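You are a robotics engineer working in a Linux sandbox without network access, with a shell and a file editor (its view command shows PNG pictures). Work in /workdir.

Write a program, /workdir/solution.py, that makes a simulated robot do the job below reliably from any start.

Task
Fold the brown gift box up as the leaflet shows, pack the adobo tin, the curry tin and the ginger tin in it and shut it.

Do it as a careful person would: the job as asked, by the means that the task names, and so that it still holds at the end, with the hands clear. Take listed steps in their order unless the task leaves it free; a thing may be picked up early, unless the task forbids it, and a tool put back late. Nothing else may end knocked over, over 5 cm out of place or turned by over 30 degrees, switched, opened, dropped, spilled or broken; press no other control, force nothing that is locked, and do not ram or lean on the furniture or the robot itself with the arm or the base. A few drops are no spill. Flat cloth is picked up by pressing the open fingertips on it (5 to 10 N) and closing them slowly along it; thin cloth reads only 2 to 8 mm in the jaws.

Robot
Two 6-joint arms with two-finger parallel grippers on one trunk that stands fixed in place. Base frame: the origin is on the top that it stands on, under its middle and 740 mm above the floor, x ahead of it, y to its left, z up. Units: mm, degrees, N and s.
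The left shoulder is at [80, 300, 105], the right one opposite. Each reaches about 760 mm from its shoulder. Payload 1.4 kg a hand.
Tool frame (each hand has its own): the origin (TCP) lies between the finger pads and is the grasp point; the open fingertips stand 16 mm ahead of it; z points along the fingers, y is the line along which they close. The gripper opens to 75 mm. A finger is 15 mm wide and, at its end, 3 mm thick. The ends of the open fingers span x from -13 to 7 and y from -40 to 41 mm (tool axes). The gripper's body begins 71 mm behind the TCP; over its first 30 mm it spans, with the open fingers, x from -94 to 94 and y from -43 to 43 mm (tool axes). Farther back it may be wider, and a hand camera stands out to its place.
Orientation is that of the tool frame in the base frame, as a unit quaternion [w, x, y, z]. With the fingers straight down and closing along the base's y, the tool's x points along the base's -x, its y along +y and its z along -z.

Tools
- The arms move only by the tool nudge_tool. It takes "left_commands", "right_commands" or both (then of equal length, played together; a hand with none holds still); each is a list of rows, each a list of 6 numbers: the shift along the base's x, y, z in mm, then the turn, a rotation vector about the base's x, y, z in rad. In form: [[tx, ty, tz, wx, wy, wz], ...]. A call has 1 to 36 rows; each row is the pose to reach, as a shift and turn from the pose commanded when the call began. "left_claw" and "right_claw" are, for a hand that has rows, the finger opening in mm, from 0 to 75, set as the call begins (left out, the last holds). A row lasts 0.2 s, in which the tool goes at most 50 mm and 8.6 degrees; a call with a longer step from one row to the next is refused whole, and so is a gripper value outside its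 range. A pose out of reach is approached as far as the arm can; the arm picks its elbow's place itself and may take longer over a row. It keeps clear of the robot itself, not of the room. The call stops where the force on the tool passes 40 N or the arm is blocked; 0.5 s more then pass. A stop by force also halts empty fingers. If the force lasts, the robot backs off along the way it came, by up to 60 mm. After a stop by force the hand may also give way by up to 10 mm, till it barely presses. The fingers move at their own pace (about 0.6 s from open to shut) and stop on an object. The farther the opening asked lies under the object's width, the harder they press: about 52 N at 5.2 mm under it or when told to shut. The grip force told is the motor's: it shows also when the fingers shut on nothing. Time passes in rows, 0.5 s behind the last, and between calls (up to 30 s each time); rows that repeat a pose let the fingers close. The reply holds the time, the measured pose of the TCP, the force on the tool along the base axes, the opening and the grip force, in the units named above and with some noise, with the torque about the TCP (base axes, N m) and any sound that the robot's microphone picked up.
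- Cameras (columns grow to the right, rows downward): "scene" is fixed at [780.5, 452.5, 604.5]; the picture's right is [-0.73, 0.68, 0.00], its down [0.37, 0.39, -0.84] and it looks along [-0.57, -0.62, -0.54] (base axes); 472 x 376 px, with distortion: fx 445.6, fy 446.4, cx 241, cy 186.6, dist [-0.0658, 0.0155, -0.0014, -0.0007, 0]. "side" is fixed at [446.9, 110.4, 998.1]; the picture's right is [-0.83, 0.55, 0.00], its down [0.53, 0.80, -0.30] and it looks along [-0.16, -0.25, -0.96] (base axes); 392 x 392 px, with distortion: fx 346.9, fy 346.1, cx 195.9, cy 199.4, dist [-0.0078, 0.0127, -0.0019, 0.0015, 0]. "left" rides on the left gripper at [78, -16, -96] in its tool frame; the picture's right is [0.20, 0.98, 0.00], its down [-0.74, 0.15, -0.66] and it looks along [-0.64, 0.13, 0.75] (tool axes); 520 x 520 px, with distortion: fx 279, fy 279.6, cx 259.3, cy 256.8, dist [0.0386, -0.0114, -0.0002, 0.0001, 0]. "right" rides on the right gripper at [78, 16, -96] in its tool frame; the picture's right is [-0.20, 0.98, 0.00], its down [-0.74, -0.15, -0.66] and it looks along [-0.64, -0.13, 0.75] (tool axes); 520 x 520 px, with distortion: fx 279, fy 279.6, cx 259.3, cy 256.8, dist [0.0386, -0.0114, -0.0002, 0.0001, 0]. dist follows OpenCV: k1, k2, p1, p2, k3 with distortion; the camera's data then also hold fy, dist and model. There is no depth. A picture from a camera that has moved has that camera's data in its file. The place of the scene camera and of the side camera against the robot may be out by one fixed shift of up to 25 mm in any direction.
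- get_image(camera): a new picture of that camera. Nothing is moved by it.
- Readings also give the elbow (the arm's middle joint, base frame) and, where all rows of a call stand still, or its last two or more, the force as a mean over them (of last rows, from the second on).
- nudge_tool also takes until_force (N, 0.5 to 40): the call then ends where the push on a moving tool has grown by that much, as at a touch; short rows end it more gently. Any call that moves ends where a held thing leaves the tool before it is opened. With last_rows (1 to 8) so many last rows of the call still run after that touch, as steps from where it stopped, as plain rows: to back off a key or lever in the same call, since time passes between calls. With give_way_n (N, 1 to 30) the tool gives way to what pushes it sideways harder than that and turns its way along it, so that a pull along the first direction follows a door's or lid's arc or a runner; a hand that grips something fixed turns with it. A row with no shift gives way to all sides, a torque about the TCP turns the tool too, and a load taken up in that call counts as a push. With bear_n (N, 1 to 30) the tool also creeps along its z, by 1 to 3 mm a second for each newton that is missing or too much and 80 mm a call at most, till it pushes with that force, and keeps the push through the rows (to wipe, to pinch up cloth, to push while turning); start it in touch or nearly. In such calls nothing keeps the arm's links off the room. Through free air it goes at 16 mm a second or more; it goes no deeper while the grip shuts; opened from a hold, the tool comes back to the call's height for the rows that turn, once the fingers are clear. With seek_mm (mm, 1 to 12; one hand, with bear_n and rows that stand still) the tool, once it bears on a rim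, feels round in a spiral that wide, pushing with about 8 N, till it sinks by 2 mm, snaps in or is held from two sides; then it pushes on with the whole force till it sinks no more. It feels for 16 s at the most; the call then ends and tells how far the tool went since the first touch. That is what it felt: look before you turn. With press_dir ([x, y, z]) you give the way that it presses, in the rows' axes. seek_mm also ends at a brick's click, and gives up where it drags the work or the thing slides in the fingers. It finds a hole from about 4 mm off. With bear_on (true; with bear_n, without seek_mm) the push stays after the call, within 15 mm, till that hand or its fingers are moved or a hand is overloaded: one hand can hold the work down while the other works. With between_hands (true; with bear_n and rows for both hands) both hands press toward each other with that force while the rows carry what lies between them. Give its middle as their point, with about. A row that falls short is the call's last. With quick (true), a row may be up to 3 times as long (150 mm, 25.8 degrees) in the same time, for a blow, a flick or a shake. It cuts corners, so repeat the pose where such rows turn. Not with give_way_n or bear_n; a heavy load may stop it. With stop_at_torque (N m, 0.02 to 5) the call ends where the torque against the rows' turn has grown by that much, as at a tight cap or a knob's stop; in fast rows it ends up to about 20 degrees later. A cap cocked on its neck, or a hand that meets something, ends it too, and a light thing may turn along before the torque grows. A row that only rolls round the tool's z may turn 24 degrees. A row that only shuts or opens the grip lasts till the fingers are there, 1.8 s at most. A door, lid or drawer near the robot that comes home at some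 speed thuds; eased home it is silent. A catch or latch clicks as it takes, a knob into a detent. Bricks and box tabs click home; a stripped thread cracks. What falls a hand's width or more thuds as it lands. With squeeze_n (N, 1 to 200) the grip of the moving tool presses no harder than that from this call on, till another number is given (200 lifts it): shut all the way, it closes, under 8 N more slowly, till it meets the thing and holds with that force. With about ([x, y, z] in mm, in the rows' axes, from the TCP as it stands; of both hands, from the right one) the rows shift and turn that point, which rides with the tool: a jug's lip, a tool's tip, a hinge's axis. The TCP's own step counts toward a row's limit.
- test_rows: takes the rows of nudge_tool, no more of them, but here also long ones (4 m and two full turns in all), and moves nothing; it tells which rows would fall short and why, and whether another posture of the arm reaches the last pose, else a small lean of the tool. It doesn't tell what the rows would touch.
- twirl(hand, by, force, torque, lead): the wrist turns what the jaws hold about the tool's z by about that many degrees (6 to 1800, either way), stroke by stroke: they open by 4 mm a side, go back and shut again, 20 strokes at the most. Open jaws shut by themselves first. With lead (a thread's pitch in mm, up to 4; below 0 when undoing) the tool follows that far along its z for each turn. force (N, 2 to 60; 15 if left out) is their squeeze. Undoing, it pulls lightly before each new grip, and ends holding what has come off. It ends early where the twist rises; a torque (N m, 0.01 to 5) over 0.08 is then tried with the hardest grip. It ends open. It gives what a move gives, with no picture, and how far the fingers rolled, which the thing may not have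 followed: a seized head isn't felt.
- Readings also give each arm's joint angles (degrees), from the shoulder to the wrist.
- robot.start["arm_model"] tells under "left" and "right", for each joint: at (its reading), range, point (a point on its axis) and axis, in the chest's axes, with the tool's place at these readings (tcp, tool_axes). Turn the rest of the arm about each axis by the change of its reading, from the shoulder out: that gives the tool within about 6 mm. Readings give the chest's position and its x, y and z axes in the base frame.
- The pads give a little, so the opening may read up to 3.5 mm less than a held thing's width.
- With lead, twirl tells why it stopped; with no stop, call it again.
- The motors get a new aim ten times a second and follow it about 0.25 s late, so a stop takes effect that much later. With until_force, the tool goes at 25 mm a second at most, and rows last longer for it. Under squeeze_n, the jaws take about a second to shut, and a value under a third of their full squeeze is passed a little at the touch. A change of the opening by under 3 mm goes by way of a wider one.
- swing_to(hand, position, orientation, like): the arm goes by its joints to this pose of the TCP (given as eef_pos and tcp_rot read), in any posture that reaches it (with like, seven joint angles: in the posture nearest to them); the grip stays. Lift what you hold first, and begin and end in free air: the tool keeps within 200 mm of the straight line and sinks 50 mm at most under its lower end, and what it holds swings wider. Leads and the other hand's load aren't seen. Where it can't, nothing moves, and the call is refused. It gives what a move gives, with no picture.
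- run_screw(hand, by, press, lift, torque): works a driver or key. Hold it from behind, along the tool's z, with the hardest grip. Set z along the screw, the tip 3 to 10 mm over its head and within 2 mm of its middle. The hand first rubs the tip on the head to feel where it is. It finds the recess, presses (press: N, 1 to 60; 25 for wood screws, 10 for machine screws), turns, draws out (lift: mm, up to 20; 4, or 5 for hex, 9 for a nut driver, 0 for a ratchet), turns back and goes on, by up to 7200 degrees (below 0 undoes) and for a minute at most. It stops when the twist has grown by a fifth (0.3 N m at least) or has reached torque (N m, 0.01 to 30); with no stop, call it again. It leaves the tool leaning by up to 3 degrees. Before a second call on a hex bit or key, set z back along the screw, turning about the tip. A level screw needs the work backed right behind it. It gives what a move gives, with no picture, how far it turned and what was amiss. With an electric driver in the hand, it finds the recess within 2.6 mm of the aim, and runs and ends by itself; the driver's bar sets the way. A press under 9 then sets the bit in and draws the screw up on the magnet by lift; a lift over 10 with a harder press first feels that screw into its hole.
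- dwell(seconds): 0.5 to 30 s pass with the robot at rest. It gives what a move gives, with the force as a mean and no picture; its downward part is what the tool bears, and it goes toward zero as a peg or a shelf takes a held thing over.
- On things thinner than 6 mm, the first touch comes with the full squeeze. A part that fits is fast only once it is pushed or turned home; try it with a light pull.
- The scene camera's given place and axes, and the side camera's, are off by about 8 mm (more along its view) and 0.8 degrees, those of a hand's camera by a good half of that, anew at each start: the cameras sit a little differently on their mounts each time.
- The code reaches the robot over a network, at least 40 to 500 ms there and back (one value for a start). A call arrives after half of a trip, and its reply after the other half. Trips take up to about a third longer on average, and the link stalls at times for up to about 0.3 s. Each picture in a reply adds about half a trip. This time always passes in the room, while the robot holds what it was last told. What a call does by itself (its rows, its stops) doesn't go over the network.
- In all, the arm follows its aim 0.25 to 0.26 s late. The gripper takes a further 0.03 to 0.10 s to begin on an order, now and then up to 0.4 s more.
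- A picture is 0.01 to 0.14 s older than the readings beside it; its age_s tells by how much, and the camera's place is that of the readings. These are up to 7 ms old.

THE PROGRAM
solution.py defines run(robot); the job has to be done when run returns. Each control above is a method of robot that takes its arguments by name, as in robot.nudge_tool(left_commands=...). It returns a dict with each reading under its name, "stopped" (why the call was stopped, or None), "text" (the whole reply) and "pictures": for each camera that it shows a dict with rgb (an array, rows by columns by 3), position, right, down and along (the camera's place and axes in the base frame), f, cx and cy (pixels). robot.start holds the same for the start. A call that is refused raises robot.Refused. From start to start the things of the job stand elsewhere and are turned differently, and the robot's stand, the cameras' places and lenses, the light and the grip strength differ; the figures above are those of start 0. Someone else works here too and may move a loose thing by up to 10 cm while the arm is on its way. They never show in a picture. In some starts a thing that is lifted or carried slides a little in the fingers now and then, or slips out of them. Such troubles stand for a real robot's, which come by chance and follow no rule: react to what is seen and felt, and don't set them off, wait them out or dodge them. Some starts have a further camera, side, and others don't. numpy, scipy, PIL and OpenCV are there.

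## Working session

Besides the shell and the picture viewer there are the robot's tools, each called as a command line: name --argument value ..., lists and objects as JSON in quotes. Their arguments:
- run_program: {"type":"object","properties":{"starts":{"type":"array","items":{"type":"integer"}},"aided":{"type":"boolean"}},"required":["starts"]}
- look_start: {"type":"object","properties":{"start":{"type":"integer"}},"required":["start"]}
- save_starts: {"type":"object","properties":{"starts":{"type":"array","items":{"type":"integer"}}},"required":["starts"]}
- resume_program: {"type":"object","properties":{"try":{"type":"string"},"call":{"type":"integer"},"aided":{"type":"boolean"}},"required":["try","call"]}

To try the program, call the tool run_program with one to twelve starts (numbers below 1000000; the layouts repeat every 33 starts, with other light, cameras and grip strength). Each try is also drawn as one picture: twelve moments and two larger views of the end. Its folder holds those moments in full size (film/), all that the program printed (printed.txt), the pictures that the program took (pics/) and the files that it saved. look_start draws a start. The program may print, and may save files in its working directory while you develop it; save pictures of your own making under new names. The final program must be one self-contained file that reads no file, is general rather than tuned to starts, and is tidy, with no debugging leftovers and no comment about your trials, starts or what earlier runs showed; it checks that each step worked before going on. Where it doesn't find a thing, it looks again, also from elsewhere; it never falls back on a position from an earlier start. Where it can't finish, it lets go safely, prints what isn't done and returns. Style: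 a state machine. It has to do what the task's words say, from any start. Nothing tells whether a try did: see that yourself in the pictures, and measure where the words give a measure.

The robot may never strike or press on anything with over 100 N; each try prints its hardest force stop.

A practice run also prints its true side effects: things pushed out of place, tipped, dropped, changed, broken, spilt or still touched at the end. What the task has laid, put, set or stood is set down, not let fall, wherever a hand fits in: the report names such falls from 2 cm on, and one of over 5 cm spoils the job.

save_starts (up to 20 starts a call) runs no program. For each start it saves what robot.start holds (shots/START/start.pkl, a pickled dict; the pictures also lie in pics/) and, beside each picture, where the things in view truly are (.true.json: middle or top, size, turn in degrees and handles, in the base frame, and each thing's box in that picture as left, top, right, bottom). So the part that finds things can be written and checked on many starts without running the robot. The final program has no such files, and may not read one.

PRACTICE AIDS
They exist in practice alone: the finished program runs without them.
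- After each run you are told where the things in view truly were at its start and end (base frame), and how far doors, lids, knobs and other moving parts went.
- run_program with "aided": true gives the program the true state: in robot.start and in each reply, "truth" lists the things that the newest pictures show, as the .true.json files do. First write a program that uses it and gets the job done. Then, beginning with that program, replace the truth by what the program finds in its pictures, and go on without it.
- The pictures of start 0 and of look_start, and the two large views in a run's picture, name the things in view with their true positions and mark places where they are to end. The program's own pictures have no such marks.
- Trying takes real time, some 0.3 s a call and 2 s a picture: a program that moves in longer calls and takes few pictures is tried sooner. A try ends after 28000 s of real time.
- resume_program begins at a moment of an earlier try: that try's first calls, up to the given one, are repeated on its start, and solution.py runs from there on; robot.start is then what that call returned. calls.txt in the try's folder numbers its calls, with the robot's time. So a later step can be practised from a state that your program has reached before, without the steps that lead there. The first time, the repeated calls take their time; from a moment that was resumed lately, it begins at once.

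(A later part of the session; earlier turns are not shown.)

```bash
cd /workdir; cat src/a_geometry.py src/b_arm.py src/c_box.py
```

```text
"""Folds the gift box, packs the three tins in it and shuts it.

The program is a state machine (Job).  It keeps one estimate (World) of the arms' true geometry, the cameras' places,
the box's pose and its crease angles, and corrects it with every picture.  Units are mm, degrees, N and N m.
"""
import math
from typing import NamedTuple

import cv2
import numpy as np
from scipy.spatial.transform import Rotation

HANDS = ("left", "right")
SIDE = {"left": -1, "right": 1}
OTHER = {"left": "right", "right": "left"}
AHEAD, ALONG, UP = np.eye(3)
TIP = np.array([0.0, 0.0, 16.0])
TCP = np.zeros(3)


class Trouble(Exception):
    """A step did not turn out as it should."""


# ---------------------------------------------------------------------------------------------------------- geometry

def sind(degrees):
    return np.sin(np.radians(degrees))


def cosd(degrees):
    return np.cos(np.radians(degrees))


def norm(vectors):
    return np.linalg.norm(vectors, axis=-1)


def unit(vectors):
    vectors = np.asarray(vectors, float)
    return vectors / np.maximum(norm(vectors), 1e-9)[..., None]


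def wrapped(degrees):
    return (degrees + 180) % 360 - 180


def turn(vector):
    """The rotation about a vector by its length in degrees."""
    return Rotation.from_rotvec(np.radians(vector)).as_matrix()


def turn_between(first, second):
    """The vector whose turn takes the first axes to the second."""
    return np.degrees(Rotation.from_matrix(second @ np.swapaxes(first, -1, -2)).as_rotvec())


def turn_about(index, degrees):
    """Rotations about a coordinate axis, one for each angle."""
    out = np.zeros(np.shape(degrees) + (3, 3))
    a, b = (index + 1) % 3, (index + 2) % 3
    out[..., index, index] = 1
    out[..., a, a] = out[..., b, b] = cosd(degrees)
    out[..., b, a] = sind(degrees)
    out[..., a, b] = -out[..., b, a]
    return out


def tool_axes(fingers, camera):
    """The tool's orientation with its fingers along one direction and its camera side toward another."""
    z = unit(fingers)
    x = unit(camera - z * np.dot(camera, z))
    return np.column_stack([x, np.cross(z, x), z])


class Aim(NamedTuple):
    """A pose of the tool, with the force and the moment that it is to put on its fingertips' surroundings."""
    place: np.ndarray
    axes: np.ndarray
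    force: np.ndarray = np.zeros(3)
    moment: np.ndarray = np.zeros(3)

    @staticmethod
    def of(point, fingers, camera, force=(0, 0, 0), moment=(0, 0, 0), held=TIP):
        """The aim that brings the tool's point `held` to `point`, where the force acts."""
        axes, force = tool_axes(fingers, np.asarray(camera, float)), np.asarray(force, float)
        return Aim(point - axes @ held, axes, force, np.cross(axes @ (held - TIP), force) / 1000 + moment)

    @property
    def tip(self):
        return self.place + self.axes @ TIP

    def shifted(self, offset):
        return self._replace(place=self.place + offset)

    def backed(self, mm):
        return self.shifted(-self.axes[:, 2] * mm)

    def pushing(self, force=(0, 0, 0), moment=(0, 0, 0)):
        return self._replace(force=np.asarray(force, float), moment=np.asarray(moment, float))

    def turned(self, rotation, pivot):
        return self._replace(place=pivot + rotation @ (self.place - pivot), axes=rotation @ self.axes)

    def toward(self, other, share):
        place, force, moment = (a + (b - a) * share for a, b in
                                ((self.place, other.place), (self.force, other.force), (self.moment, other.moment)))
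        return Aim(place, turn(turn_between(self.axes, other.axes) * share) @ self.axes, force, moment)


class Frame:
    """Coordinates (f, u, z) on the box's base: f toward its front wall, u toward one of its sides, z up.

    A pose is (x, y, yaw); an array of poses gives as many frames.  The frame of side -1 is the mirror image of that of
    side +1, so one set of aims serves both hands.
    """

    def __init__(self, pose, side=1):
        self.pose = np.array(pose, float)
        self.side = side
        self.origin = self.pose * [1, 1, 0]
        self.axes = turn_about(2, self.pose[..., 2] - 90) * [1, side, 1]

    def point(self, local):
        return self.origin + self.axes @ np.asarray(local, float)

    def place(self, aim):
        return Aim(self.point(aim.place), self.axes @ aim.axes * [1, self.side, 1], self.axes @ aim.force,
                   self.side * self.axes @ aim.moment)

    def local(self, aim):
        return Aim((aim.place - self.origin) @ self.axes, self.axes.T @ aim.axes * [1, self.side, 1])


# --------------------------------------------------------------------------------------------------------------- arms

class Arm:
    """Closed-form kinematics of one arm, as it is read and as it truly stands.

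    The errors are: joint offsets (6), the foot's shift (3) and lean (2), the tool's shift (3), sag under gravity (4).
    """
    JOINTS = [0, 1, 3, 4, 5, 6]
    STRAIGHT = np.array([0, 0, 90, 0, 90, 0.0])
    TOOL = np.array([[0, 0, 1], [0, 1, 0], [-1, 0, 0.0]])
    ERRORS = 18

    def __init__(self, model, chest):
        at = np.array(model["at"], float)[self.JOINTS]
        self.limits = np.array(model["range"], float)[self.JOINTS]
        points = np.vstack([np.array(model["point"], float)[self.JOINTS], model["tcp"]]) + chest
        axes = unit(np.array(model["axis"], float)[self.JOINTS])
        for i in range(6):
            step = turn(axes[i] * (self.STRAIGHT[i] - at[i]))
            points[i:] = (points[i:] - points[i]) @ step.T + points[i]
            axes[i:] = axes[i:] @ step.T
        self.sign = np.sign(axes[range(6), [2, 1, 1, 1, 2, 0]])
        self.foot = points[0] * [1, 1, 0]
        flat = (points - self.foot) * [1, 0, 1]
        wrist = np.array([flat[4, 0], 0, flat[5, 2]])
        self.shoulder = flat[1]
        self.links = np.array([flat[2] - flat[1], flat[3] - flat[2], wrist - flat[3], flat[6] - wrist])
        self.planar = self.links[:3, 0] + 1j * self.links[:3, 2]
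        self.error = np.zeros(self.ERRORS)

    def loads(self, joints):
        """The torque of gravity on each joint, as a share of a usual one."""
        angles = (joints - self.STRAIGHT) * self.sign
        pitch = np.cumsum(angles[..., 1:4], axis=-1)
        upper, fore, last = np.moveaxis((self.planar * np.exp(-1j * np.radians(pitch))).real, -1, 0)
        hand = 1.1 * last + 90 * cosd(pitch[..., 2]) * cosd(angles[..., 4])
        sideways = -sind(pitch[..., 2]) * sind(angles[..., 4])
        none = np.zeros_like(hand)
        return np.stack([none, (2.6 * upper + 1.6 * fore + hand) / 900, (1.6 * fore + hand) / 500, hand / 150, sideways, none], -1)

    def offsets(self, joints, error):
        return error[:6] + self.loads(joints) * np.r_[0, error[14:18], 0]

    def chain(self, joints, error=None):
        """The tool's place and axes, and the shoulder, elbow, forearm's end and wrist, at these joint readings."""
        error = self.error if error is None else error
        angles = (joints + self.offsets(joints, error) - self.STRAIGHT) * self.sign
        frame = turn_about(0, error[9]) @ turn_about(1, error[10]) @ turn_about(2, angles[..., 0])
        points = [self.foot + error[6:9] + frame @ self.shoulder]
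        for i in range(3):
            frame = frame @ turn_about(1, angles[..., i + 1])
            points.append(points[-1] + frame @ self.links[i])
        frame = frame @ turn_about(2, angles[..., 4]) @ turn_about(0, angles[..., 5])
        axes = frame @ self.TOOL
        return points[-1] + frame @ self.links[3] + axes @ error[11:14], axes, np.stack(points, -2)

    def true(self, joints, error=None):
        return Aim(*self.chain(joints, error)[:2])

    def read(self, joints):
        return self.true(joints, np.zeros(self.ERRORS))

    def solve(self, aim):
        """The joint readings that truly give this pose, and the room in degrees that they leave to the limits."""
        error = self.error
        lean = turn_about(0, error[9]) @ turn_about(1, error[10])
        wrist = (aim.place - aim.axes @ (error[11:14] + self.TOOL.T @ self.links[3]) - self.foot - error[6:9]) @ lean
        yaw = np.degrees(np.arctan2(wrist[..., 1], wrist[..., 0]))
        frame = turn_about(2, -yaw) @ lean.T @ aim.axes @ self.TOOL.T
        side = np.arcsin(np.clip(frame[..., 1, 0], -1, 1))
        pitch = np.arctan2(-frame[..., 2, 0], frame[..., 0, 0])
        pitch = np.where(pitch < -2, pitch + 2 * np.pi, pitch)
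        roll = np.arctan2(-frame[..., 1, 2], frame[..., 1, 1])
        upper, fore, last = self.planar
        span = (np.hypot(wrist[..., 0], wrist[..., 1]) - self.shoulder[0] + 1j * (wrist[..., 2] - self.shoulder[2])
                - last * np.exp(-1j * pitch))
        cosine = (abs(span) ** 2 - abs(upper) ** 2 - abs(fore) ** 2) / (2 * abs(upper) * abs(fore))
        elbow = np.arccos(np.clip(cosine, -1, 1)) + np.angle(fore / upper)
        lift = -np.angle(span / (upper + fore * np.exp(-1j * elbow)))
        angles = np.degrees(np.stack([np.radians(yaw), lift, elbow, pitch - lift - elbow, side, roll], -1))
        joints = angles * self.sign + self.STRAIGHT
        joints = joints - self.offsets(joints - error[:6], error)
        room = np.minimum(joints - self.limits[:, 0], self.limits[:, 1] - joints).min(-1)
        return joints, np.minimum(room, 200 * (0.97 - cosine))


class Balls(NamedTuple):
    """A shape made of spheres."""
    centres: np.ndarray
    radii: np.ndarray

    def part(self, which):
        return Balls(self.centres[..., which, :], self.radii[which])

    def joined(self, *others):
        return Balls(*(np.concatenate(parts) for parts in zip(self, *others)))

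    def gap_to(self, other):
        """The least distance between the surfaces of two shapes."""
        between = norm(self.centres[..., :, None, :] - other.centres[..., None, :, :])
        return (between - self.radii[:, None] - other.radii).min((-1, -2))


# Spheres as (x, y, z, radius) in the tool's frame; a finger's y counts from its pad.
FINGER = np.array([(-1, 1, 11, 6), (-6, 2, 0, 11), (-3, 4, -17, 11), (-21, 4, -19, 11), (-4, 9, -37, 15), (-35, 9, -38, 15),
                   (-5, 13, -55, 17), (-38, 13, -55, 17), (-72, 13, -56, 17)], float)
PALM = np.array([(x, y, -76, 21) for x in (-79, -44, -8) for y in (-26, 26)] + [(-44, y, -70, 15) for y in (-52, 52)]
                + [(-44, 0, z, 32) for z in (-110, -145, -180)], float)
STALK = np.array([(0, 0, -116, 12), (25, 5, -112, 10), (50, 10, -106, 10), (81, 16, -101, 19)], float)
FINGERS = slice(0, 2 * len(FINGER))
GRIPPER = slice(0, FINGERS.stop + len(PALM))
HAND = slice(0, GRIPPER.stop + len(STALK))
MOVING = slice(0, HAND.stop + 8)
STAND = slice(MOVING.stop + 2, None)
TRUNK = Balls(np.array([(0, 0, z) for z in range(20, 700, 45)], float), np.r_[50, np.full(15, 30.0)])


def arm_balls(arm, hand, joints, gap):
    """The arm at these joint readings as spheres, from the fingers to the foot."""
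    place, axes, points = arm.chain(joints)
    finger = FINGER + [0, gap / 2, 0, 0]
    tool = np.vstack([finger, finger * [1, -1, 1, 1], PALM, STALK * [1, SIDE[hand], 1, 1]])
    shoulder, elbow, forearm, wrist = np.moveaxis(points, -2, 0)
    motor = wrist + 55 * unit(np.cross(np.cross(UP, shoulder - arm.foot), forearm - wrist)) * 0
    links = ([(wrist, 40), (motor + 0 * wrist, 36), (forearm, 42)] + [(forearm + (elbow - forearm) * t, 38) for t in (0.25, 0.5, 0.75)]
             + [(elbow, 52), (elbow + (shoulder - elbow) * 0.25, 40)] + [(elbow + (shoulder - elbow) * t, 40) for t in (0.5, 0.75)]
             + [(shoulder, 48), (0 * shoulder + arm.foot + 20 * UP, 48)])
    centres = place[..., None, :] + tool[:, :3] @ np.swapaxes(axes, -1, -2)
    return Balls(np.concatenate([centres, np.stack([p for p, _ in links], -2)], -2), np.r_[tool[:, 3], [r for _, r in links]])


# ---------------------------------------------------------------------------------------------------------------- box

CARD = 3.0


def mirrored(half):
    return half + [(f, -u) for f, u in half[::-1]]


def blank_panels():
    """Each panel of the flat blank: its parent, a point and the direction of its crease, and its outline (f, u)."""
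    ear = [(66, 100), (126.5, 100), (125, 135), (110, 160), (66, 160)]
    wing = [(-131, 92), (-131, 100), (-136, 112), (-148, 127), (-165, 140), (-185, 148), (-227, 148), (-248, 94), (-248, 92)]
    panels = {
        "base": (None, (0, 0), (0, 0), mirrored([(64, 103.3), (-64, 103.3)])),
        "front": ("base", (64, 0), (0, -1), mirrored([(117.5, 0.1), (120.7, 7.8), (128.5, 11), (128.5, 100), (64, 100)])),
        "back": ("base", (-64, 0), (0, 1), mirrored([(-64, 100), (-129, 100)])),
        "lid": ("back", (-129, 0), (0, 1), mirrored([(-129, 92), (-254.3, 92)])),
        "flap": ("lid", (-254.3, 0), (0, 1), mirrored([(-254.3, 88), (-294, 88), (-306, 83), (-312, 70)])),
    }
    for side, sign in SIDE.items():
        for name, parent, crease, outline in (
                ("front ear", "front", 100, ear),
                ("back ear", "back", 100, [(-f, u) for f, u in ear]),
                ("outer", "base", 103.3, [(64, 103.3), (64, 168.4), (-64, 168.4), (-64, 103.3)]),
                ("top", side + " outer", 168.4, [(64, 168.4), (64, 175.2), (-64, 175.2), (-64, 168.4)]),
                ("inner", side + " top", 175.2, [(60, 175.2), (60, 236), (-60, 236), (-60, 175.2)]),
                ("wing", "lid", 92, wing)):
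            panels[f"{side} {name}"] = (parent, (0, sign * crease), (sign, 0), [(f, sign * u) for f, u in outline])
    return panels


PANELS = blank_panels()
NAMES = list(PANELS)
SLOTS = [[(f + a, u + b) for a, b in ((13, 2), (13, -2), (-13, -2), (-13, 2))] for f in (-32, 32) for u in (-96, 96)]


def anticlockwise(outline):
    outline = np.array(outline, np.float32)
    return outline.astype(float)[::1 if cv2.contourArea(outline, True) > 0 else -1]


def sides_of(outline):
    """The start, end and right-hand normal of each side of a polygon."""
    ends = np.roll(outline, -1, axis=0)
    return zip(outline, ends, unit((ends - outline)[:, ::-1] * [1, -1]))


def panel_bounds():
    """Half planes (normal, offset) that enclose each panel, the same number for all."""
    hulls = [anticlockwise(cv2.convexHull(np.array(outline, np.float32))[:, 0]) for *_, outline in PANELS.values()]
    most = max(len(hull) for hull in hulls)
    return np.array([np.resize([(*normal, -normal @ start) for start, _, normal in sides_of(hull)], (most, 3)) for hull in hulls])


def rim_points(step=6):
    """Points along all outlines: (f, u), the outward normal, the panel's number and the number of the straight edge."""
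    outlines = [(i, anticlockwise(PANELS[name][3])) for i, name in enumerate(NAMES)] + [(0, anticlockwise(s)[::-1]) for s in SLOTS]
    sides = [(panel, *side) for panel, outline in outlines for side in sides_of(outline) if norm(side[1] - side[0]) > step]
    rows = np.array([(*(start + (end - start) * share), *normal, panel, edge)
                     for edge, (panel, start, end, normal) in enumerate(sides)
                     for count in [int(norm(end - start) / step)] for share in (np.arange(count) + 0.5) / count])
    return rows[:, :2], rows[:, 2:4], rows[:, 4].astype(int), rows[:, 5].astype(int)


def lineage(name):
    return {name} | lineage(PANELS[name][0]) if name else set()


BOUNDS = panel_bounds()
RIM, RIM_NORMAL, RIM_PANEL, RIM_EDGE = rim_points()
PIVOTS = np.array([(*pivot, CARD / 2) for _, pivot, _, _ in PANELS.values()])
CREASES = np.array([(*direction, 0) for _, _, direction, _ in PANELS.values()], float)
MOVED_BY = np.array([[crease in lineage(name) for crease in NAMES] for name in NAMES])


class Box:
    """The box's panels in space, for a pose (x, y, yaw, z, tilt about x, tilt about y) and the crease angles."""

    def __init__(self, pose, angles):
        self.centre = np.array([pose[0], pose[1], pose[3]])
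        turns, shifts = [turn([pose[4], pose[5], 0]) @ Frame(pose[:3]).axes], [self.centre]
        for name, own, pivot in list(zip(NAMES, turn(CREASES * angles[:, None]), PIVOTS))[1:]:
            parent = NAMES.index(PANELS[name][0])
            turns.append(turns[parent] @ own)
            shifts.append(turns[parent] @ (pivot - own @ pivot) + shifts[parent])
        self.turns, self.shifts = np.array(turns), np.array(shifts)

    def points(self, panels, flat):
        """Where points of the flat blank, each on one of these panels, are now."""
        return np.einsum("nij,nj->ni", self.turns[panels], flat) + self.shifts[panels]

    def local(self, points):
        """The points in each panel's coordinates, with heights from the middle of the card: (panel, point, 3)."""
        return (np.reshape(points, (1, -1, 3)) - self.shifts[:, None]) @ self.turns - CARD / 2 * UP

    @staticmethod
    def outside(local):
        return (local[..., :2] @ np.swapaxes(BOUNDS[..., :2], 1, 2) + BOUNDS[:, None, :, 2]).max(-1)

    def gap_to(self, balls):
        local = self.local(balls.centres)
        away = np.hypot(np.maximum(self.outside(local), 0), local[..., 2]).min(0) - CARD / 2
        return (away.reshape(balls.centres.shape[:-1]) - balls.radii).min(-1)

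    def hits(self, eye, points, margin=0.0):
        """How far behind each point the line of sight through it meets each panel; infinite where it misses."""
        start, ends = self.local(eye), self.local(points)
        share = start[..., 2] / (start[..., 2] - ends[..., 2] + 1e-9)
        met = (share > 0) & (self.outside(start + (ends - start) * share[..., None]) < margin)
        return np.where(met, (share - 1) * norm(points - eye), np.inf)

    def motions(self, panels, points):
        """How the points move for a unit change of each pose value and crease angle: (point, value, 3)."""
        every = np.arange(len(NAMES))
        axes = np.vstack([UP, AHEAD, ALONG, np.einsum("nij,nj->ni", self.turns, CREASES)])
        pivots = np.vstack([np.tile(self.centre, (3, 1)), self.points(every, PIVOTS)])
        moved = np.c_[np.ones((len(points), 3)), MOVED_BY[panels]]
        swings = np.radians(np.cross(axes, points[:, None] - pivots)) * moved[..., None]
        shifts = np.tile(np.eye(3), (len(points), 1, 1))
        return np.concatenate([shifts[:, :2], swings[:, :1], shifts[:, 2:], swings[:, 1:]], axis=1)
```

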